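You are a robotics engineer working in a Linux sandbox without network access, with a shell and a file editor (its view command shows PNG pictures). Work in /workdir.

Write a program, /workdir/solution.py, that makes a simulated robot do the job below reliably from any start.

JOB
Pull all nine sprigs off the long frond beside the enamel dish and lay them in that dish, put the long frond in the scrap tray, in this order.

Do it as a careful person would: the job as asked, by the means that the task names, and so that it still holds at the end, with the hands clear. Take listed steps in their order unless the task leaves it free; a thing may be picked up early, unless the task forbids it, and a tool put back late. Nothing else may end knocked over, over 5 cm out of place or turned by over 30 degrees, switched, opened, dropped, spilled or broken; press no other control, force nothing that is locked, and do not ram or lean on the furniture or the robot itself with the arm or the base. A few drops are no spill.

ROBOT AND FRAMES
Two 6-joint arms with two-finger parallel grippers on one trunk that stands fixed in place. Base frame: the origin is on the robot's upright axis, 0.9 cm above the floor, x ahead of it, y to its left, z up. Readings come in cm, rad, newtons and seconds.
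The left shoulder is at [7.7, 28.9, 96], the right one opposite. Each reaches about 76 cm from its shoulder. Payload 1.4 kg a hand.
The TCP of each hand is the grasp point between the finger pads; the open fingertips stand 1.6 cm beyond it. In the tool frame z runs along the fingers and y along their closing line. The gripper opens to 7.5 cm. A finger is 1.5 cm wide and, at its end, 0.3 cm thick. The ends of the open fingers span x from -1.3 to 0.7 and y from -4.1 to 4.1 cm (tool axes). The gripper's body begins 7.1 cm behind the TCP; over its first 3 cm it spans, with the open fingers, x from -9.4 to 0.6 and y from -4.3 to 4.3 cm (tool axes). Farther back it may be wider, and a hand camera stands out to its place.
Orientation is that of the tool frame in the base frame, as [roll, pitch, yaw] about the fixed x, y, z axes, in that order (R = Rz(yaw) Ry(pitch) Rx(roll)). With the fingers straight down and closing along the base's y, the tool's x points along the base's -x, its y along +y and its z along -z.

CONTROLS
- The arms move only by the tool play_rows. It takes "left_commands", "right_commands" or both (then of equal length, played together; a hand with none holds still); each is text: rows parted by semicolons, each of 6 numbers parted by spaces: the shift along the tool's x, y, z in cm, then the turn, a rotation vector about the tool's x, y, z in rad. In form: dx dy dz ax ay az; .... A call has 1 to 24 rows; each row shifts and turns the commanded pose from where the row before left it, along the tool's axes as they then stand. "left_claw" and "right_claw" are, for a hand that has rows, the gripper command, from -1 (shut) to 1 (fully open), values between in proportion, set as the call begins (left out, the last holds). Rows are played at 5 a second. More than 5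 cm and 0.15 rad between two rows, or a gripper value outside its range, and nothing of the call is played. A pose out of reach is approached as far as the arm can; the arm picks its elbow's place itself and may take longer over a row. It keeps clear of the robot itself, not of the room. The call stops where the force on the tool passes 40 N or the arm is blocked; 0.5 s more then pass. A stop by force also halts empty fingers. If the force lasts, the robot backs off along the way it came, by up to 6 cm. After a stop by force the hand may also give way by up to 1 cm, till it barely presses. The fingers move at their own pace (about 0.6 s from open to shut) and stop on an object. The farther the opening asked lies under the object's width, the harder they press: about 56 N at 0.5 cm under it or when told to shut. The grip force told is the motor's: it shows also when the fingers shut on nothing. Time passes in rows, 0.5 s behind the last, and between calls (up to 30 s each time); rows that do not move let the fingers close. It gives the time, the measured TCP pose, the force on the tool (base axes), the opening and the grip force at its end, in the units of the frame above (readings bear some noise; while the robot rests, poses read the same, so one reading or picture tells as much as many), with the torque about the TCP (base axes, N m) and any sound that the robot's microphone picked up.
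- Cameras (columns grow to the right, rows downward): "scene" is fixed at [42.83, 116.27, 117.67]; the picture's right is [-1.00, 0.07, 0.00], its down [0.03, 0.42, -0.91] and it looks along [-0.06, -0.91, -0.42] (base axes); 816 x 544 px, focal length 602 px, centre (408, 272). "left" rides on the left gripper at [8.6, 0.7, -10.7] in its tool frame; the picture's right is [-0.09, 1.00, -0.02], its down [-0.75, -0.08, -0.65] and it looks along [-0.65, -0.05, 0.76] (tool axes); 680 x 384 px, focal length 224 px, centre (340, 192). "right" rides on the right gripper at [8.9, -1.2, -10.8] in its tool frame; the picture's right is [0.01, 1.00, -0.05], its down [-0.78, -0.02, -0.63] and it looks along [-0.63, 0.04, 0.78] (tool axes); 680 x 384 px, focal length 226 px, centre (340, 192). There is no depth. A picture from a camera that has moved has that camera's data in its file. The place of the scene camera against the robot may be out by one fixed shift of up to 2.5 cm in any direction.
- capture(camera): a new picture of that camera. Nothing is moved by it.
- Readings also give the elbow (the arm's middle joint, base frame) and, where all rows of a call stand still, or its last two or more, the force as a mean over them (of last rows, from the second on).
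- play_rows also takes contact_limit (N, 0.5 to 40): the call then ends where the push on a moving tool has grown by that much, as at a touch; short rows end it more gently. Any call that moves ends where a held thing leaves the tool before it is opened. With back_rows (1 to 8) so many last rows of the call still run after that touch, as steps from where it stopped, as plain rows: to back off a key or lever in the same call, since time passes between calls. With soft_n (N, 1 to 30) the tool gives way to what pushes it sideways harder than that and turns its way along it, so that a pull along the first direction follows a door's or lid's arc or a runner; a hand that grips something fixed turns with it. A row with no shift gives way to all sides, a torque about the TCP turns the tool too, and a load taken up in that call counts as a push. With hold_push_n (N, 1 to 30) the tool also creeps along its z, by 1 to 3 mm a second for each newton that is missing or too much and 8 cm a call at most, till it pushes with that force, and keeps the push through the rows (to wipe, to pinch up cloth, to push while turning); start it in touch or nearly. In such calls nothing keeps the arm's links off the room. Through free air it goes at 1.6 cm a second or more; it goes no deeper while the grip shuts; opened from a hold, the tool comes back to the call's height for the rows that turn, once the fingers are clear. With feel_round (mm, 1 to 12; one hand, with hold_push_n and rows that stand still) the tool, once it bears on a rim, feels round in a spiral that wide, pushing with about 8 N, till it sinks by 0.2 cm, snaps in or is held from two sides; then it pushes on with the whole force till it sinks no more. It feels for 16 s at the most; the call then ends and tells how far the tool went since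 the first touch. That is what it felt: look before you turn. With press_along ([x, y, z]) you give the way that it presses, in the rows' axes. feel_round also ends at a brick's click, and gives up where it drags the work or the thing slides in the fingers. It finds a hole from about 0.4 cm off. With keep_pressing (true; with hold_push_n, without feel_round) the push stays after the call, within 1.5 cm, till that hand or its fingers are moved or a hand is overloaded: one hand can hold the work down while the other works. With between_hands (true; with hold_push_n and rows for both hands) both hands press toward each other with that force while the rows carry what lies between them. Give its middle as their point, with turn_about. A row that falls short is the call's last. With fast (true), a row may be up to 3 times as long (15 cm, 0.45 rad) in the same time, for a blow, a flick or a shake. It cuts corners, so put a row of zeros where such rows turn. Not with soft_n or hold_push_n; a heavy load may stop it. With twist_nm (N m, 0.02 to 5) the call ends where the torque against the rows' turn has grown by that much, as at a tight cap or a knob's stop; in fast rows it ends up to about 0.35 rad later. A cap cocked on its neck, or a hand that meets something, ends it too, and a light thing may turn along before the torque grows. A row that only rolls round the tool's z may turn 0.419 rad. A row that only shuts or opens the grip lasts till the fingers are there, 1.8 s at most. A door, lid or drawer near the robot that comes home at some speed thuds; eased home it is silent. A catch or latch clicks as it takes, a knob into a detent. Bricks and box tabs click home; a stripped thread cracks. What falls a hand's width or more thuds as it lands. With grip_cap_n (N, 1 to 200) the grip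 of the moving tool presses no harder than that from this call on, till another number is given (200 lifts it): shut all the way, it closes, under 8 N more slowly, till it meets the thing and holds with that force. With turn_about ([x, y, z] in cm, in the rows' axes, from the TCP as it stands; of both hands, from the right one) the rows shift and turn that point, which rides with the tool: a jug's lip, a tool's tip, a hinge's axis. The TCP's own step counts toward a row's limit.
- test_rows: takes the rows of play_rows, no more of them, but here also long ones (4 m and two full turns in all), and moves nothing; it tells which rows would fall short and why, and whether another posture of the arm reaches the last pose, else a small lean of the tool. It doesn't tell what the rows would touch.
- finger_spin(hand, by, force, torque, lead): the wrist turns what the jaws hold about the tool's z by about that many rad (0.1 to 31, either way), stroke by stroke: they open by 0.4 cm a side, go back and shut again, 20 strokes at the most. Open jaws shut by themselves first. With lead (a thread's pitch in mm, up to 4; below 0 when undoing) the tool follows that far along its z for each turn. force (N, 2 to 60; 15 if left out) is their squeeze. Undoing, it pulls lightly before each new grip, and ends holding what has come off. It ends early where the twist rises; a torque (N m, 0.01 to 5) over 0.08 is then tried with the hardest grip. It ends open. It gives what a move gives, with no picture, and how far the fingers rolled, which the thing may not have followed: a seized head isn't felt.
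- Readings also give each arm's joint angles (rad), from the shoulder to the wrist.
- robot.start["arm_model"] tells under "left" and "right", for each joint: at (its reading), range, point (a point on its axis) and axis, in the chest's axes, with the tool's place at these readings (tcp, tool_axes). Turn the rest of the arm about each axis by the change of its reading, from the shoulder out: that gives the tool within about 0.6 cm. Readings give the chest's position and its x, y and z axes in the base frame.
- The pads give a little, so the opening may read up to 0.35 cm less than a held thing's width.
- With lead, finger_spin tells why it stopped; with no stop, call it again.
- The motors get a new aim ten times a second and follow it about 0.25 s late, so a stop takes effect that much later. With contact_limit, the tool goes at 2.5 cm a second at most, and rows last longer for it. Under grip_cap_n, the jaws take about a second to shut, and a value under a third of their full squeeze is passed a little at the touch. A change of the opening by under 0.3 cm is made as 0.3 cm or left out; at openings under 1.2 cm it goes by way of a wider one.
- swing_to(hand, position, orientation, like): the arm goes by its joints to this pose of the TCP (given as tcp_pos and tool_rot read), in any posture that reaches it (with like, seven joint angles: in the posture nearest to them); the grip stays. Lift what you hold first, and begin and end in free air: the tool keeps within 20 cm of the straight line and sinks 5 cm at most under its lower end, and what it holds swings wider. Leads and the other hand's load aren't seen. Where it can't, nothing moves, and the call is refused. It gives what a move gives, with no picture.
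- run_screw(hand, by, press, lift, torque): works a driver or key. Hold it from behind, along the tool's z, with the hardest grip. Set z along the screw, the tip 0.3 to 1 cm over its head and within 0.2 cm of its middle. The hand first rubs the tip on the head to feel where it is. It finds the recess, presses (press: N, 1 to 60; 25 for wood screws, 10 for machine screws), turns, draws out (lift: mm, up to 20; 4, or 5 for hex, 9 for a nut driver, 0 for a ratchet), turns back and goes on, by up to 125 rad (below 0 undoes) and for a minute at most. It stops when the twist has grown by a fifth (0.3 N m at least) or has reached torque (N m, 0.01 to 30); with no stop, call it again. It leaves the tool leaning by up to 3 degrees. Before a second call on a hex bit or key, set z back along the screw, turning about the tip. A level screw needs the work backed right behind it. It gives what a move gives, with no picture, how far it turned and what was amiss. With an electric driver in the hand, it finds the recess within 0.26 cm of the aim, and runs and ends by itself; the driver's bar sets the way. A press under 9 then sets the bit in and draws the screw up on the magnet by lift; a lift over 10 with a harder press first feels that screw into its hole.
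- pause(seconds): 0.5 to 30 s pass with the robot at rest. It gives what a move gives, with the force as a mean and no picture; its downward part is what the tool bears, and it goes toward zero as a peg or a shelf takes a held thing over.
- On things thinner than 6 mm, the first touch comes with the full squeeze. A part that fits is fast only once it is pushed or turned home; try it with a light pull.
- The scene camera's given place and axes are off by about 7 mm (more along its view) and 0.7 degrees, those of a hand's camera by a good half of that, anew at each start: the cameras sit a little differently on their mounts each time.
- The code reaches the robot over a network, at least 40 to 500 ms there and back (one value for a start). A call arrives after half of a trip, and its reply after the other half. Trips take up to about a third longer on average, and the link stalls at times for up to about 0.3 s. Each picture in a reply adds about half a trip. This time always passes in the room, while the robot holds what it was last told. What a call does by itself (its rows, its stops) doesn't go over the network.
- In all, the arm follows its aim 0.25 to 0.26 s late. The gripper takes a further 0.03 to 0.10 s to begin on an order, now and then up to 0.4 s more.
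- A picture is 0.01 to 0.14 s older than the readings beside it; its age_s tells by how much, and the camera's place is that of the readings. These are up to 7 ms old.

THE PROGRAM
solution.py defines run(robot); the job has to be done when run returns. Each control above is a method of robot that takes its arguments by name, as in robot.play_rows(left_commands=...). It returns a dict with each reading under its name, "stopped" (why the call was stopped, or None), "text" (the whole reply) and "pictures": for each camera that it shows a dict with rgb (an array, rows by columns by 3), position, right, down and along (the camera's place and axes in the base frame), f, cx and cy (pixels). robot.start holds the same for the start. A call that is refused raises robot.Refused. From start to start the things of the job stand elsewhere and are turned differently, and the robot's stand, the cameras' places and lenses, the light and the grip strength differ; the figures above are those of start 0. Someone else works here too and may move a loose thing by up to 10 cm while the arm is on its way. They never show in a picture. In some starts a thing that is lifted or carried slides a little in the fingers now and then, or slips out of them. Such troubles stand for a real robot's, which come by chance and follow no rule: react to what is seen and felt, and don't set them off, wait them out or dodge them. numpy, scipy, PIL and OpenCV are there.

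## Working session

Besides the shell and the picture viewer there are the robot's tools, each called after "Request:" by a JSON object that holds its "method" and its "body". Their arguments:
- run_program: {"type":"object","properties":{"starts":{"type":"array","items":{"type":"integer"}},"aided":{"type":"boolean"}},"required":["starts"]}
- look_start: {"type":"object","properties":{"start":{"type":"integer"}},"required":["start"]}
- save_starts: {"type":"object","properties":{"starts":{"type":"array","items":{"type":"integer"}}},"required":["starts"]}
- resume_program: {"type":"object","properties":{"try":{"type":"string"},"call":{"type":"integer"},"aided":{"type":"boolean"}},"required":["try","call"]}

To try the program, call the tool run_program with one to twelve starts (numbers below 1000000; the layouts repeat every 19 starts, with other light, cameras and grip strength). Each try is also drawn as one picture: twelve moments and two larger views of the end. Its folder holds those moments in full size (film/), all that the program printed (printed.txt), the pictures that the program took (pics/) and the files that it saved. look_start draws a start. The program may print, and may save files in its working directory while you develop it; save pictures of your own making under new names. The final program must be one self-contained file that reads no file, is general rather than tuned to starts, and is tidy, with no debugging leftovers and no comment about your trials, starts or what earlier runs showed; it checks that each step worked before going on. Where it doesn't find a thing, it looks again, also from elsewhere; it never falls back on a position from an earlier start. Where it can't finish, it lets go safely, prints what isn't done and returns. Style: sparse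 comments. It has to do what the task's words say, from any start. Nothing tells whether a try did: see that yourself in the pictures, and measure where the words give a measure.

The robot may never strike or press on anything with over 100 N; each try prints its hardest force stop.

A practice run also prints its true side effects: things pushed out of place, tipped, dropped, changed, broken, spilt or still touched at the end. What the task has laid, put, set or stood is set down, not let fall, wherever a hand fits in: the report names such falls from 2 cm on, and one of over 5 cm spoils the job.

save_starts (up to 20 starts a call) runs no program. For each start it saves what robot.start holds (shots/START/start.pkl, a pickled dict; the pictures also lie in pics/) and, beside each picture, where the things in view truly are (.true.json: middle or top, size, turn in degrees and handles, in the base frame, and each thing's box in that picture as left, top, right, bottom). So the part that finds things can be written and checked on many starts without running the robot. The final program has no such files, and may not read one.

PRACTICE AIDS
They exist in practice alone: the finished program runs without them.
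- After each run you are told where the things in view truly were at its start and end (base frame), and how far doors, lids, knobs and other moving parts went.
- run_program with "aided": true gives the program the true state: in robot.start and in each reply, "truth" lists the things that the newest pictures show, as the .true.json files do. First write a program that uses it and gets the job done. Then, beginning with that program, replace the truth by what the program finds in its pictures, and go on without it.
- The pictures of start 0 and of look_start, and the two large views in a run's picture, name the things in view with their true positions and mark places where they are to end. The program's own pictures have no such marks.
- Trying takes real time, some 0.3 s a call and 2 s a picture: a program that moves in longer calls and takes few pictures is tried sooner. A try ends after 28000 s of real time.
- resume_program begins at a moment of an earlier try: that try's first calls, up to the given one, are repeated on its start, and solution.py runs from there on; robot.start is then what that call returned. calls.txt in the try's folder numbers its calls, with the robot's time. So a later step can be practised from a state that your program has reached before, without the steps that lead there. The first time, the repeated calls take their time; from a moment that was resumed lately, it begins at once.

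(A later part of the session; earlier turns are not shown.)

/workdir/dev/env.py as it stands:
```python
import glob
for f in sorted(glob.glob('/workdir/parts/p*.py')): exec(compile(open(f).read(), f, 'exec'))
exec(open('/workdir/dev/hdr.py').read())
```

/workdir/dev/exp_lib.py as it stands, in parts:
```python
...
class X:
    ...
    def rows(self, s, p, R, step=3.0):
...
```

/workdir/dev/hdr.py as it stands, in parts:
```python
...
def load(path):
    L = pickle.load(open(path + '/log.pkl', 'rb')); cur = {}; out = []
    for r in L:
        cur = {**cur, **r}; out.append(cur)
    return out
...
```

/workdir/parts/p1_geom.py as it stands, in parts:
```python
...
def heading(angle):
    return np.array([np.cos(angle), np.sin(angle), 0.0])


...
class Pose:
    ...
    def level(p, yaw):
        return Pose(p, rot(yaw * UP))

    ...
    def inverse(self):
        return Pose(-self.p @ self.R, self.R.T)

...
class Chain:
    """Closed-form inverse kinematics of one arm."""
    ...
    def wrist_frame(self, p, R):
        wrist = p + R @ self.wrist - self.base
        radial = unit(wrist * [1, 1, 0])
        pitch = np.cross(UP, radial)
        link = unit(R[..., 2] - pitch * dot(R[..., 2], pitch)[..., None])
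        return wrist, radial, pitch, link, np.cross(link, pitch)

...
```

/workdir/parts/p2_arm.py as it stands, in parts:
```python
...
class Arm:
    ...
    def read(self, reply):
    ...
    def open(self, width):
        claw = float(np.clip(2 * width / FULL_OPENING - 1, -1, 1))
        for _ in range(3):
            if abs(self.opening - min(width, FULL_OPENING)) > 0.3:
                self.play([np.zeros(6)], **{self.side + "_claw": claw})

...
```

```bash
cd /workdir; cat > dev/t40.py <<'E'
exec(open('/workdir/dev/env.py').read())
# basin and bowl in the strip frame, from all logs
out={}
for d in sorted(glob.glob('/workdir/runs/*')):
    n=int(d.split('start')[1])%19
    if n in out and 'basin' in out[n]: continue
    try: L=pickle.load(open(d+'/log.pkl','rb'))
    except Exception: continue
    T={}
    for r in L:
        if isinstance(r,dict):
            for t in r.get('truth') or []: T.setdefault(t['name'],t)
    c=lambda k:np.array(T[k].get('centre',T[k].get('top')),float)
    try: di,t,f=c('enamel dish'),c('scrap tray'),c('long frond')
    except KeyError as e: continue
    if abs(np.linalg.norm(di-f)-42)>5: continue
    S=Pose.level(di-[0,0,1.5],np.arctan2(*(t-f)[1::-1]))
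    out[n]={k[-5:].strip():(S.inverse(c(k)).round(1),T[k].get('size'),c(k)) for k in('large steel basin','steel bowl') if k in T}
for n in sorted(out): print(n,*[(k,v[0],v[1]) for k,v in out[n].items()])
pickle.dump(out,open('/workdir/dev/bowls.pkl','wb'))
E
python3 dev/t40.py | cut -c1-260
```

```text
0 ('basin', array([-22.7, -39.4,   7.4]), [38.8, 38.2, 12.8]) ('bowl', array([ 13.7, -31.3,   6.6]), [31.6, 31.1, 11.1])
1 ('basin', array([-25.4, -35.8,   7.4]), [38.8, 38.2, 12.8]) ('bowl', array([ 13.2, -28.3,   6.5]), [31.6, 31.1, 11.1])
2 ('basin', array([-29.7, -34.7,   7.4]), [38.8, 38.2, 12.8])
3 ('basin', array([-28.4, -37.5,   7.4]), [38.8, 38.2, 12.8]) ('bowl', array([ 12.3, -27.2,   6.5]), [31.6, 31.1, 11.1])
4 ('basin', array([-28.8, -36. ,   7.4]), [38.8, 38.2, 12.8]) ('bowl', array([ 10. , -30. ,   6.6]), [31.6, 31.1, 11.1])
5 ('basin', array([-25.6, -39.8,   7.4]), [38.8, 38.2, 12.8]) ('bowl', array([ 14.3, -27.3,   6.5]), [31.6, 31.1, 11.1])
6 ('basin', array([-27.3, -37.4,   7.4]), [38.8, 38.2, 12.8]) ('bowl', array([  7.8, -31.9,   6.6]), [31.6, 31.1, 11.1])
7 ('basin', array([-25.7, -35.4,   7.4]), [38.8, 38.2, 12.8])
8 ('basin', array([-32. , -37.1,   7.4]), [38.8, 38.2, 12.8])
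9 ('basin', array([-29.2, -36.6,   7.4]), [38.8, 38.2, 12.8])
10 ('basin', array([-27.5, -35.9,   7.4]), [38.8, 38.2, 12.8]) ('bowl', array([  8.7, -27.7,   6.5]), [31.6, 31.1, 11.1])
11 ('basin', array([-26.1, -43.5,   7.4]), [38.8, 38.2, 12.8]) ('bowl', array([  9. , -30.8,   6.6]), [31.6, 31.1, 11.1])
12 ('basin', array([-22.1, -39.9,   7.4]), [38.8, 38.2, 12.8]) ('bowl', array([ 13.6, -29.5,   6.6]), [31.6, 31.1, 11.1])
13 ('basin', array([-21.4, -38.5,   7.4]), [38.8, 38.2, 12.8]) ('bowl', array([ 12.9, -28.4,   6.5]), [31.6, 31.1, 11.1])
14 ('basin', array([-29.7, -38.6,   7.4]), [38.8, 38.2, 12.8]) ('bowl', array([  8.6, -28.7,   6.6]), [31.6, 31.1, 11.1])
15 ('basin', array([-30.1, -30.8,   7.4]), [38.8, 38.2, 12.8])
16 ('basin', array([-28.1, -34.1,   7.4]), [38.8, 38.2, 12.8]) ('bowl', array([  8.3, -29.8,   6.6]), [31.6, 31.1, 11.1])
17 ('basin', array([-30.8, -35.5,   7.4]), [38.8, 38.2, 12.8])
18 ('basin', array([-33.1, -36.4,   7.4]), [38.8, 38.2, 12.8]) ('bowl', array([  8.5, -30.6,   6.6]), [31.6, 31.1, 11.1])
```

```bash
cd /workdir; cat > dev/t41.py <<'E'
exec(open('/workdir/dev/env.py').read())
for d in sys.argv[1:]:
    L=pickle.load(open(d+'/log.pkl','rb'));T={}
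    for r in L:
        for t in r.get('truth') or []: T.setdefault(t['name'],t)
    if 'large steel basin' not in T: continue
    c=lambda k:np.array(T[k].get('centre',T[k].get('top')),float)
    S=Pose.level(c('enamel dish')-[0,0,1.5],np.arctan2(*(c('scrap tray')-c('long frond'))[1::-1]))
    b=c('large steel basin');rim=b+[0,0,6.4]+19.3*np.array([heading(a) for a in np.linspace(0,6.28,400)])
    ch=Chain(L[0],'right');rows=[]
    for i,r in enumerate(L):
        if 'right_tcp_pos' not in r or not i or 'right_commands' not in r['call'][1]: continue
        P=Pose(r['right_tcp_pos'],Rotation.from_euler('xyz',r['right_tool_rot']).as_matrix())
        w,radial,pitch,link,sway=ch.wrist_frame(P.p,P.R);w=w+ch.base
        Wf=Pose(w,np.c_[sway,pitch,-link] if np.linalg.det(np.c_[sway,pitch,-link])>0 else np.c_[sway,pitch,link])
        loc=Wf.inverse(rim);dist=np.linalg.norm(loc-np.clip(loc[:,:1],0,8)*[1,0,0],axis=1);k=dist.argmin()
        rows.append((dist[k],i,'leant' in r['text'],loc[k].round(1),S.inverse(w).round(1),(sway@S.R).round(2)))
    print(d)
    for x in sorted(rows,key=lambda x:x[0])[:int(os.environ.get('N',2))]: print('  ',round(x[0],1),*x[1:])
E
sed -i '1a import os' dev/t41.py; N=16 python3 dev/t41.py runs/031_start110 runs/030_start110;  python3 dev/t41.py runs/031_start{99,101,109,112,114}
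```

```text
runs/031_start110
   2.4 362 True [9.1 0.3 2.2] [-34.4  -2.5  14.8] [ 0.07 -0.94 -0.33]
   2.7 354 True [9.1 0.2 2.4] [-35.1  -2.6  14.7] [ 0.05 -0.93 -0.35]
   2.7 355 True [9.2 0.  2.5] [-34.2  -2.3  14.6] [ 0.07 -0.94 -0.34]
   2.8 353 True [9.1 0.3 2.5] [-35.3  -2.6  15. ] [ 0.05 -0.92 -0.39]
   2.9 346 True [ 9.6 -0.4  2.3] [-31.4  -1.6  14.4] [ 0.13 -0.95 -0.3 ]
   3.0 345 True [ 9.6 -0.   2.5] [-32.4  -1.7  14.4] [ 0.11 -0.94 -0.32]
   3.1 344 True [9.6 0.  2.7] [-32.7  -1.7  14.7] [ 0.1  -0.93 -0.35]
   3.5 286 True [9.2 0.9 3.2] [-38.9  -3.6  13.1] [-0.03 -0.97 -0.26]
   3.5 285 True [9.  1.2 3.2] [-39.6  -4.1  13.2] [-0.05 -0.96 -0.27]
   3.7 284 True [9.1 1.1 3.4] [-39.8  -4.   13.5] [-0.05 -0.95 -0.32]
   5.6 310 False [13.2 -0.7 -2. ] [-31.4   1.8  13.8] [ 0.15 -0.98  0.15]
   5.7 309 False [13.3 -0.7 -1.9] [-31.9   1.9  13.8] [ 0.14 -0.98  0.14]
   6.9 259 False [14.3  2.6 -1.2] [-39.    1.7  13.9] [-0.04 -1.    0.07]
   7.0 254 False [14.5  2.6 -0.5] [-39.    1.9  13.3] [-0.04 -1.    0.07]
   7.4 253 False [14.6  3.4  0.3] [-40.    1.8  12.9] [-0.06 -1.    0.04]
   8.9 177 False [ 8.1  0.1 -8.9] [-35.1  -3.9  22.5] [ 0.05 -1.    0.01]
runs/030_start110
   1.5 320 True [9.4 0.4 0.5] [-37.4  -3.3  13.9] [ 0.   -1.   -0.06]
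   1.7 329 True [9.3 0.5 0.9] [-37.   -3.1  13.4] [ 0.01 -1.   -0.06]
   1.8 322 False [9.7 0.5 0.3] [-37.4  -3.1  13.6] [ 0.   -1.   -0.01]
   1.9 323 False [9.8 0.5 0. ] [-37.4  -2.9  13.8] [ 0.   -1.   -0.01]
   1.9 332 False [9.8 0.6 0.3] [-37.1  -2.8  13.6] [ 0.01 -1.   -0.01]
   1.9 331 False [9.8 0.5 0.5] [-37.   -2.8  13.5] [ 0.01 -1.   -0.01]
   2.2 311 True [9.6 0.7 1.3] [-37.8  -3.1  13.3] [-0.01 -1.   -0.09]
   2.4 313 False [10.3  0.8  0.1] [-37.9  -2.5  13.6] [-0.01 -1.    0.01]
   2.6 314 False [10.4  0.8 -0.7] [-37.7  -2.3  14.2] [-0.01 -1.    0.02]
   6.3 278 False [13.4  3.2  0.2] [-40.7   0.2  13.3] [-0.08 -1.    0.02]
   6.6 279 False [13.9  3.   0.2] [-40.1   0.8  13.2] [-0.07 -1.    0.03]
   7.3 242 False [14.7  2.8 -0.9] [-38.9   2.2  13.6] [-0.04 -1.    0.08]
   7.3 241 False [14.6  3.  -1. ] [-39.2   2.   13.7] [-0.05 -1.    0.07]
   8.6 156 False [ 6.6 -0.1 -8.6] [-32.7  -5.1  22.5] [ 0.1  -0.99 -0.01]
   9.0 133 False [ 9.1 -0.4 -8.9] [-30.4  -2.   22.2] [ 0.16 -0.98  0.06]
   9.2 155 False [ 6.4 -0.1 -9.2] [-33.3  -5.3  23. ] [ 0.09 -1.    0.  ]
runs/031_start99
   9.8 339 False [15.4  2.   6.1] [-33.7  -0.4  13.4] [-0.03 -0.94 -0.35]
   10.2 337 False [15.4  2.4  6.6] [-34.2  -0.3  13.5] [-0.04 -0.93 -0.38]
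runs/031_start101
   4.5 336 False [10.4 -0.3  3.8] [-32.8  -7.7  12.6] [ 0.26 -0.94 -0.24]
   4.6 335 False [10.4 -0.1  3.9] [-33.6  -7.8  12.9] [ 0.24 -0.93 -0.27]
runs/031_start109
   8.8 229 False [15.   0.2 -5.3] [-36.6  -5.   19.1] [ 0.17 -0.99 -0.  ]
   8.9 228 False [15.4  0.7 -4.9] [-37.7  -5.   19. ] [ 0.14 -0.99 -0.02]
runs/031_start112
   3.4 257 False [11.2 -1.4  0. ] [-30.3  -5.2  12.6] [ 0.26 -0.96  0.1 ]
   3.6 256 False [11.4 -1.   0.3] [-30.8  -5.1  12.4] [ 0.25 -0.96  0.1 ]
runs/031_start114
   12.2 318 False [19.5  1.7 -3.7] [-30.7  -1.   13.6] [ 0.09 -0.98  0.2 ]
   12.3 319 False [19.7  1.4 -3.5] [-30.3  -0.8  13.5] [ 0.1  -0.98  0.19]
```

```bash
cd /workdir; cat dev/t12.py | head -30; for r in runs/02[5-9]* runs/03[01]*; do if grep -q 'scrap_stem' $r/notes.txt 2>/dev/null; then echo $r $(grep -A30 'scrap_stem' $r/notes.txt | grep -e touched -e '\] stem' | cut -c1-90); fi; done; cat dev/t23.py
```

```text
exec(open('/workdir/dev/env.py').read())
L,F,S,views=load_sights('runs/011_start7')
def layout(s,rng=None):
    start=pickle.load(open(f'shots/{s}/start.pkl','rb'));start.setdefault('text','')
    T={}
    for f in glob.glob(f'shots/{s}/pics/*.true.json'):
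        j=json.load(open(f))
        for t in (j if isinstance(j,list) else j.get('things',j)): T[t['name']]=t
    c=lambda t:np.array(t.get('centre') or t.get('top'))
    z=c(T['enamel dish'])[2]-1.5;P=lambda n:Pose.level(np.r_[c(T[n])[:2],z],np.radians(T[n]['yaw']))
    site=Site();site.dish.pose=P('enamel dish');site.tray.pose=P('scrap tray');fr=P('long frond')
    site.strip=Pose.level(site.dish.pose.p,np.arctan2(*(site.tray.pose.p-fr.p)[1::-1]))
    return Arm(Fake(start),'left'),Arm(Fake(start),'right'),site,fr@Pose([-16.5,0,0])
if sys.argv[0].endswith('t12.py'):
  ims=[]
  for s in map(int,sys.argv[1:]):
    l,r,site,fr=layout(s);t0=time.time();D=site.dish
    g=min([g for g in butt_grasps() if r.slack(fr@g.tool)>.04],key=lambda g:g.cost)
    o=[f"{s} hold {g.tips[0]:.1f} {g.tool.R[:,2]}"];hold=g.tool;im=np.zeros((240,240,3),np.uint8)
    for i in range(8,-1,-1):
        att=list(range(i+1));G=edge_grasps(F.hulls[i],F.leaves[i].mean(0)[:2],F.outline(att[:-1]),(0,-.15,.15,-.3,.3))
        p=site.plan_meeting(r,hold.inverse,l,G,F.outline(att))
        if i<6 and hold.R[0,2]<.6 and (p is None or p[0]>12):
            o.append(f"REGRIP({p and round(p[0],1)})")
            a=site.plan_meeting(r,hold.inverse,l,air_grasps([F.outline(att)[165:,0].max()+5],(.3,.5)),F.outline(att))
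            b=a and site.plan_meeting(l,a[2].tool.inverse,r,air_grasps([2.1],(-.85,-.7,-.55)),F.outline(att))
            o.append(f"{a and round(a[0],1)} {b and round(b[0],1)}")
            if b: hold=b[2].tool
            p=site.plan_meeting(r,hold.inverse,l,G,F.outline(att))
        if p is None: o.append(f"{i} NONE");break
runs/030_start109 [380 672s] touched True 0.7 [380 672s] stem ERR [0.74 2.29 0.75] yaw 0.1 truetilt 6
runs/030_start113 [491 695s] touched True 0.46 [491 695s] stem ERR [ 0.06 3.06 -0.87] yaw 3.0 truetilt 3 [519 726s] touched False -1.02 [539 753s] touched True 0.35 [539 753s] stem ERR [0.14 0.49 0.11] yaw 3.1 truetilt 2
runs/031_start101 [397 673s] touched True 0.42 [397 673s] stem ERR [-0.26 1.79 -1.09] yaw 0.7 truetilt 5
runs/031_start112 [403 549s] touched True 0.31 [403 549s] stem ERR [-0.07 0.54 -0.73] yaw 2.6 truetilt 2
runs/031_start114 [411 576s] touched True 0.57 [411 576s] stem ERR [0.02 1.55 0.44] yaw 3.0 truetilt 1
runs/031_start99 [491 658s] touched True 0.37 [491 658s] stem ERR [ 0.08 0.66 -1.23] yaw -0.5 truetilt 1
exec(open('/workdir/dev/env.py').read())
# all falls > 1.5 cm between consecutive truths
for run in sys.argv[1:]:
    L=load2(run);last={};print(run)
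    for i,r in enumerate(L):
        for t in r.get('truth') or []:
            if t['name'] not in('leafy sprig','long frond','enamel dish','scrap tray') or 'centre' not in t: continue
            k=t['name'] if t['name']!='leafy sprig' else tuple(t['size'][:2]);c=np.array(t['centre'])
            if k in last:
                d=c-last[k][1]
                hands=[np.array(r[s+'_tcp_pos']) for s in('left','right')] if 'left_tcp_pos' in r else None
                if hands and last[k][2] and d[2]<-1.9 and min(np.linalg.norm(d-(h-g)) for h,g in zip(hands,last[k][2]))>1.9: print('  fall',last[k][0],i,k,last[k][1],c,t['tilt'])
                if k in('enamel dish','scrap tray') and np.linalg.norm(d)>.3: print('  moved',last[k][0],i,k,d)
            else: hands=None
            last[k]=(i,c,hands or (last.get(k) or [0,0,None])[2])
```

```bash
cd /workdir; cat parts/p3_vessel.py; for r in runs/031*; do echo $r; grep -e 'MEET' $r/notes.txt | sed 's/  */ /g' | cut -c1-150 | tail -7; done
```

```text
# ---------------------------------------------------------------- camera calibration, dish and tray

def fingertip_shift(views):
    """How far the camera sits from its stated mount, judged by the wide-open fingertips."""
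    view, per_cm = views[0], 40
    light = np.max([v.light for v in views], 0)
    tips, rays = [], []
    for side in (-1, 1):
        tip = np.array([0.5, side * (view.opening / 2 + 0.13), FINGERTIP[2]])
        grid = tip + plane_grid((-3, 3), (-4, 3), per_cm)[..., [2, 0, 1]]
        patch = np.exp(np.nan_to_num(view.sample(light, view.tool(grid)), nan=1.0))
        across, along, _ = np.moveaxis(plane_grid((-1, 1), (-1.4, 0.5), per_cm), -1, 0)
        wedge = (along < 0) & (np.abs(across - 0.1 * side * along) < 0.15 - 0.25 * along)
        fit = cv2.matchTemplate(np.minimum(patch, 2.2), -blur(wedge, 3), cv2.TM_CCOEFF_NORMED)
        _, score, _, (left, top) = cv2.minMaxLoc(fit)
        window = np.s_[top:top + wedge.shape[0], left:left + wedge.shape[1]]
        level = (np.median(patch[window][wedge]) + np.median(patch[window][along > 0.2])) / 2
        parts, _ = ndimage.label(patch[window] < level)
        finger = grid[window][parts == np.bincount(parts[wedge], minlength=2)[1:].argmax() + 1]
        if score < 0.7 or len(finger) == 0:
            return None
        end = finger[finger[:, 2] > finger[:, 2].max() - 0.15]
        tips.append(tip)
        rays.append(np.r_[end[:, :2].mean(0), end[:, 2].max()])
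    camera = view.tool.inverse(view.camera.p)
    across = [np.eye(3) - np.outer(ray, ray) for ray in unit(rays - camera)]
    return np.linalg.solve(sum(across), sum(a @ tip for a, tip in zip(across, tips))) - camera


def best_placement(image, grid, template, yaws, favour=1.0):
    """Slide and turn template(xy), which is centred on the origin, over an image of a plane grid."""
    step = grid[0, 1, 0] - grid[0, 0, 0]
    half = int(28 / step)
    patch = np.dstack(np.meshgrid(*[step * np.arange(-half, half + 1)] * 2))
    padded = cv2.copyMakeBorder(np.float32(np.nan_to_num(image)), *[half] * 4, cv2.BORDER_CONSTANT)
    best = (-np.inf, None, 0.0)
    for yaw in yaws:
        weights = np.float32(template(patch @ rot(yaw * UP)[:2, :2]))
        _, score, _, (column, row) = cv2.minMaxLoc(favour * cv2.matchTemplate(padded, weights, cv2.TM_CCORR))
        if score > best[0]:
            best = (score, grid[row, column], yaw)
    return best[0], Pose.level(*best[1:])


class Vessel:
    """A shallow rounded box; its frame lies under its middle, with x along its length."""

    floor = 0.4

    def __init__(self, half, corner, height):
        self.half, self.corner, self.height, self.pose = np.array(half), corner, height, None
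        points, normals, inner = [], [], lifted(self.half - corner)
        for quarter in range(4):
            out, along = heading(quarter * np.pi / 2), heading((quarter + 1) * np.pi / 2)
            first, last = (out - along) * inner, (out + along) * inner
            line = np.linspace(first, last, int(np.linalg.norm(last - first) / 0.6))
            bend = [heading((quarter + part) * np.pi / 2) for part in (0.25, 0.5, 0.75)]
            points += list(line) + [last] * len(bend)
            normals += [out] * len(line) + bend
        self.normals = np.array(normals)
        self.edge = np.array(points) + corner * self.normals + height * UP

    def edge_distance(self, xy):
        beyond = np.abs(xy[..., :2]) - self.half + self.corner
        return np.linalg.norm(np.maximum(beyond, 0), axis=-1) + np.minimum(beyond.max(-1), 0) - self.corner

    def find(self, view, heights, x_range=(15, 80), y_range=(-35, 100)):
        """Search a stretch of the bench at the given heights; None if the vessel isn't seen."""
        found = []
        for z in heights:
            grid = plane_grid(x_range, y_range, 2, z)
            found.append(best_placement(self.evidence(view, grid), grid, self.template,
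                                        np.radians(np.arange(10, 171, 4))))
        fits = (self.fit(view, pose, tilt=0.05, lift=3.0) for _, pose in sorted(found, key=lambda item: -item[0]))
        return next((pose for pose in fits if pose), None)

    def follow(self, view):
        """Bring the known pose up to date from a picture; False if the vessel isn't seen."""
        seen = self.fit(view, self.pose) or self.find(view, [self.pose.p[2]])
        if seen is None or abs(seen.p[2] - self.pose.p[2]) > 1.5:
            note("   vessel not seen", type(self).__name__, getattr(self, "last", [])[:3])  #dbg
            return False
        seen = seen.turned(np.cross(seen.R[:, 2], UP), view.tool.p)
        self.pose = Pose.level(seen.p, seen.yaw)
        return True

    def fit(self, view, pose, tilt=0.02, lift=0.7):
        """Draw a pose onto the vessel's edge in a picture; None if too little of the edge agrees."""
        points, normals = self.edge, self.normals
        spread = np.array([3.0, 3.0, lift, tilt, tilt, 0.1])

        def moved(x):
            return pose.turned(x[3:] * spread[3:], view.tool.p).shifted(x[:3] * spread[:3])

        x = np.zeros(6)
        for search in (2.6, 1.4, 0.7):
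            now = moved(x)
            offsets = np.arange(-search, search, 0.04)
            response = self.edge_response(view, now(points[:, None] + offsets[:, None] * normals[:, None]))
            in_view = np.isfinite(response[:, np.abs(offsets) < 0.5]).all(1)
            response = np.nan_to_num(response)
            seen = in_view & (response.max(1) > 1)
            if seen.sum() < 30:
                return None
            near_peak = np.abs(offsets - offsets[response.argmax(1), None]) < 0.4
            weight = np.maximum(response - response.max(1, keepdims=True) / 2, 1e-9) * near_peak
            edge = view.pixels(now(points + (weight @ offsets / weight.sum(1))[:, None] * normals))[seen]
            along = view.pixels(now(points + 0.1 * np.cross(UP, normals))) - view.pixels(now(points))
            across = unit(along[:, ::-1] * [1, -1])[seen]

            def misses(x):
                return dot(view.pixels(moved(x)(points[seen])) - edge, across)

            x = least_squares(lambda x: np.r_[softened(misses(x), 2.5 * search) / 1.5, x], x).x
        agree = np.abs(misses(x)) < 2.0
        sides = np.abs(normals[seen][agree]).sum(0)[:2]
        self.last = (agree.sum(), in_view.sum(), np.abs(misses(x))[agree].mean().round(2), edge[agree])  #dbg
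        return moved(x) if agree.sum() > 0.78 * in_view.sum() and sides.min() > 7 else None


class Dish(Vessel):
    """Known by its blue rim."""

    PER_CM, REACH = 5, 24

    def __init__(self):
        super().__init__((14.35, 9.85), 2.4, 2.9)
        self.grid = plane_grid(*[(-self.REACH, self.REACH)] * 2, self.PER_CM, self.floor + SPRIG_HEIGHT / 2)
        self.leafy = np.zeros(self.grid.shape[:2], bool)
        self.free = np.full(self.leafy.shape, 99.0)

    def take_stock(self, view):
        """Note where leaves lie in the dish."""
        leaf = view.sample(view.unhidden(view.leaf), self.pose(self.grid))
        self.leafy = np.where(np.isnan(leaf), self.leafy, leaf > 0.55) & (self.edge_distance(self.grid) < -0.8)
        covered = cv2.morphologyEx(np.uint8(self.leafy), cv2.MORPH_OPEN, disc(1))
        covered = cv2.morphologyEx(covered, cv2.MORPH_CLOSE, disc(7))
        self.free = np.minimum(cv2.distanceTransform(1 - covered, cv2.DIST_L2, 5) / self.PER_CM, 99)

    def room(self, points):
        """Distance from points in the dish's frame to the nearest leaf that lies in it."""
        cells = np.round((points[..., :2] + self.REACH) * self.PER_CM)
        cells = np.clip(cells, 0, len(self.free) - 1).astype(int)
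        return self.free[cells[..., 1], cells[..., 0]]

    def mark_clutter(self, view):
        rays = view.rays(np.dstack(np.indices(view.leaf.shape)[::-1])) @ self.pose.R
        camera = self.pose.inverse(view.camera.p)
        slopes = rays[..., :2] / np.maximum(-rays[..., 2:], 0.2)
        room = self.room(camera[:2] + slopes * (camera[2] - self.grid[0, 0, 2]))
        view.clutter = room < 0.6 + 0.7 * np.linalg.norm(slopes, axis=-1)

    def rim(self, view):
        ridge = cv2.morphologyEx(view.blue, cv2.MORPH_TOPHAT, disc(9))
        return view.unhidden(np.minimum(ridge / 0.1, (view.blue + 0.2) / 0.1), 3)

    def evidence(self, view, grid):
        bold = cv2.dilate(np.uint8(self.rim(view) > 1.8), disc(1))
        return blur(np.nan_to_num(view.sample(bold, grid + self.height * UP)), 1.5)

    def template(self, xy):
        distance = np.abs(self.edge_distance(xy))
        return (distance < 0.6) - 0.2 * ((distance > 2) & (distance < 4))

    def edge_response(self, view, lines):
        return view.sample(self.rim(view), lines)


class Tray(Vessel):
    """Known by its dark grey shape on the bench."""

    def __init__(self):
        super().__init__((18.87, 5.87), 1.5, 3.5)

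    def evidence(self, view, grid):
        signs = (0.85 - view.light) / 0.4, (view.blue + 0.17) / 0.1, (0.2 - view.green) / 0.1
        grey = np.where(view.near_hand, np.nan, np.clip(signs, 0, 1).prod(0))
        return view.sample(grey, grid + self.height / 2 * UP) - 0.5

    def template(self, xy):
        distance = self.edge_distance(xy)
        return (distance < 0) - 1.2 * ((distance > 1.5) & (distance < 4.5))

    def edge_response(self, view, lines):
        """The step to the lighter bench or, where the wall's outside shows, the light rim above it."""
        light = view.sample(np.where(view.near_hand, np.nan, view.light), lines)
        step = ndimage.gaussian_filter1d(light, 3, axis=1, order=1, mode="nearest")
        ridge = light - ndimage.grey_opening(np.nan_to_num(light), (1, 21), mode="nearest")
        facing = dot(unit(view.camera.p - lines.mean(1)), unit(lines[:, -1] - lines[:, 0])) > 0.28
        return np.where(facing[:, None], 12 * ridge, 90 * step)


def wrist_skew(views, poses):
    """The turn about the wrist's axes that brings sightings of one thing level and together."""
    def misses(x):
        out = [x[:3] / 0.08]
        for view, pose in zip(views, poses):
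            pose = pose.turned(x[:3] @ view.wrist_axes, view.tool.p)
            out += [(pose.p - x[3:6]) / 0.3, rotvec(pose.R @ rot(-x[6] * UP)) / 0.012]
        return np.concatenate(out)

    x = least_squares(misses, np.r_[0, 0, 0, poses[-1].p, poses[-1].yaw]).x
    note("   skew", np.degrees(x[:3]), "misses", np.abs(misses(x)).max())  #dbg
    if np.abs(misses(x)).max() > 4:
        raise Setback("the sightings of the dish don't agree")
    return x[:3], Pose.level(x[3:6], x[6])


runs/031_start101
[201 336s] MEET left [3] cost 0.0 at [-30. 4.5 4.01] 108.81 tips [25.14 0. -0.59] -180.0 [-0.3 0. ] w 0.6 2.4
[227 378s] MEET right [3] cost 0.0 at [-39. 6. 4.78] 78.81 tips [2.1 0. 0.18] -180.0 [0.75 0. ] w 0.6 2.4
[253 418s] MEET left [3] cost 0.5 at [-9. -1.5 4.07] 96.81 tips [16.4 2.95 -0.53] -115.0 [-0.52 0. ] w 4.62 7.02
[278 463s] MEET left [2] cost 0.0 at [-6. -1.5 3.9] 114.81 tips [16.39 -3.5 -0.7 ] -68.92 [-0.24 -0.15] w 5.1 7.27
[306 511s] MEET left [1] cost 2.58 at [-9. -1.5 4.12] 102.81 tips [ 8.08 2.45 -0.48] -102.57 [-0.52 -0.15] w 5.15 7.5
[333 562s] MEET left [0] cost 4.24 at [-10.5 -1.5 3.93] 126.81 tips [ 8.66 -3.84 -0.67] -68.92 [-0.24 -0.15] w 4.94 7.34
[359 608s] MEET left [] cost 0.0 at [-30. 4.5 4.01] 108.81 tips [16.5 0. -0.59] -180.0 [-0.3 0. ] w 0.6 2.4
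runs/031_start109
[142 247s] MEET left [5] cost 0.0 at [-9. 3. 3.9] 86.12 tips [24.62 2.74 -0.7 ] -110.0 [-0.25 0. ] w 4.59 6.1
[169 296s] MEET left [4] cost 0.0 at [-7.5 1.5 4. ] 104.12 tips [24.59 -3.31 -0.6 ] -75.0 [-0.25 0. ] w 5.35 7.34
[197 344s] MEET left [3] cost 0.19 at [-9. 3. 4.01] 86.12 tips [16.74 3.45 -0.59] -110.0 [-0.25 0. ] w 4.82 7.22
[225 396s] MEET left [2] cost 0.0 at [-9. 1.5 3.97] 104.12 tips [16.44 -3.39 -0.63] -63.92 [-0.24 -0.15] w 5.01 6.81
[250 444s] MEET left [1] cost 0.0 at [-19.5 6. 4.01] 104.12 tips [17.71 0. -0.59] -180.0 [-0.3 0. ] w 0.6 2.4
[276 485s] MEET right [1] cost 0.0 at [-34.5 4.5 4.78] 104.12 tips [2.1 0. 0.18] -180.0 [0.75 0. ] w 0.6 2.4
[299 520s] MEET left [1] cost 0.45 at [-13.5 6. 4.11] 92.12 tips [ 8.41 2.33 -0.49] -105.0 [-0.52 0. ] w 5.08 7.48
runs/031_start110
[225 380s] MEET right [3] cost 0.0 at [-39. -1.5 5.62] 94.05 tips [2.1 0. 0.18] -180.0 [0.75 0. ] w 0.6 2.4
[250 418s] MEET left [3] cost 0.03 at [-9. 3. 4.03] 94.05 tips [16.7 3.41 -0.57] -110.0 [-0.25 0. ] w 4.82 7.22
[282 475s] MEET left [2] cost 0.0 at [-9. 0. 3.92] 112.05 tips [16.54 -3.47 -0.69] -68.92 [-0.24 -0.15] w 5.12 7.34
[307 519s] MEET left [1] cost 8.48 at [-10.5 6. 4.73] 100.05 tips [ 7.91 2.68 -0.45] -105.12 [-0.5 -0.3] w 5.08 7.37
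[342 576s] MEET left [0] cost 11.46 at [-10.5 4.5 4.06] 124.05 tips [ 8.25 -3.12 -0.54] 105.12 [-0.5 0.3] w 4.92 7.32
[351 600s] MEET left [0] cost 9.91 at [-12. 3. 3.77] 124.05 tips [ 8.58 -3.82 -0.83] 102.82 [-0.24 0.3 ] w 5.11 7.5
[360 624s] MEET left [0] cost 9.91 at [-12. 3. 3.77] 124.05 tips [ 8.58 -3.82 -0.83] 102.82 [-0.24 0.3 ] w 5.11 7.5
runs/031_start112
[201 266s] MEET left [3] cost 0.0 at [-25.5 7.5 4.01] 114.78 tips [24.93 0. -0.59] -180.0 [-0.3 0. ] w 0.6 2.4
[228 298s] MEET right [3] cost 0.0 at [-39. 7.5 4.78] 72.78 tips [2.1 0. 0.18] -180.0 [0.75 0. ] w 0.6 2.4
[253 328s] MEET left [3] cost 0.08 at [-0. 1.5 3.92] 102.78 tips [16.45 3.35 -0.68] -115.0 [-0.25 0. ] w 4.57 6.97
[279 369s] MEET left [2] cost 0.0 at [-9. 3. 3.9] 120.78 tips [16.22 -3.36 -0.7 ] 108.92 [-0.24 0.15] w 5.01 7.15
[314 416s] MEET left [1] cost 0.45 at [-7.5 4.5 4.04] 108.78 tips [ 8.32 2.47 -0.56] -105.0 [-0.52 0. ] w 5.08 7.48
[342 457s] MEET left [0] cost 0.7 at [-6. 3. 3.9] 120.78 tips [ 8.72 -3.24 -0.7 ] 110.0 [-0.39 0. ] w 4.89 7.29
[367 498s] MEET left [] cost 0.0 at [-22.5 6. 4.01] 108.78 tips [16.5 0. -0.59] -180.0 [-0.3 0. ] w 0.6 2.4
runs/031_start114
[214 287s] MEET left [3] cost 0.0 at [-18. 12. 4.01] 132.06 tips [25.29 0. -0.59] -180.0 [-0.3 0. ] w 0.6 2.4
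[237 319s] MEET right [3] cost 0.0 at [-18. 1.5 5.47] 96.06 tips [2.1 0. 0.18] -180.0 [0.75 0. ] w 0.6 2.4
[261 353s] MEET left [3] cost 0.0 at [-7.5 1.5 3.99] 84.06 tips [16.99 3.32 -0.61] -116.08 [-0.24 0.15] w 4.69 7.09
[288 392s] MEET left [2] cost 0.0 at [-9. -0. 3.92] 102.06 tips [16.53 -3.49 -0.69] -68.92 [-0.24 -0.15] w 5.14 7.34
[315 430s] MEET left [1] cost 0.45 at [-7.5 -1.5 4.09] 96.06 tips [ 8.43 2.51 -0.51] -105.0 [-0.52 0. ] w 5.17 7.5
[347 475s] MEET left [0] cost 10.59 at [-10.5 3. 3.8] 120.06 tips [ 8.59 -3.89 -0.8 ] 102.82 [-0.24 0.3 ] w 5.13 7.5
[374 520s] MEET left [] cost 0.8 at [-18. -1.5 3.99] 78.06 tips [16.5 -0.38 -0.61] 176.49 [-0.27 0.39] w 0.6 2.4
runs/031_start99
[267 351s] MEET left [4] cost 0.87 at [ 0. -1.5 3.89] 90.59 tips [24.67 -3.99 -0.71] -80.0 [-0.52 0. ] w 5.43 7.29
[306 399s] MEET left [3] cost 0.27 at [-6. 3. 3.97] 90.59 tips [16.54 3.17 -0.63] -115.0 [-0.39 0. ] w 4.69 7.09
[335 443s] MEET left [2] cost 0.0 at [-4.5 4.5 3.89] 108.59 tips [16.4 -3.27 -0.71] 108.92 [-0.24 0.15] w 5.1 7.3
[365 487s] MEET left [1] cost 2.94 at [-9. 1.5 4.92] 84.59 tips [ 8.21 2.54 -0.62] -97.57 [-0.52 -0.15] w 5.19 7.5
[399 532s] MEET left [0] cost 10.88 at [-9. 3. 4.57] 108.59 tips [ 8.09 -3.04 -0.66] 115.12 [-0.5 0.3] w 4.93 6.16
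[417 563s] MEET left [0] cost 9.59 at [-9. 3. 4.6] 84.59 tips [ 8.58 -3.87 -0.87] -72.82 [-0.24 -0.3 ] w 5.13 7.5
[446 602s] MEET left [] cost 0.8 at [-13.5 4.5 4.96] 96.59 tips [16.5 -0.38 -0.61] 176.49 [-0.27 0.39] w 0.6 2.4
```

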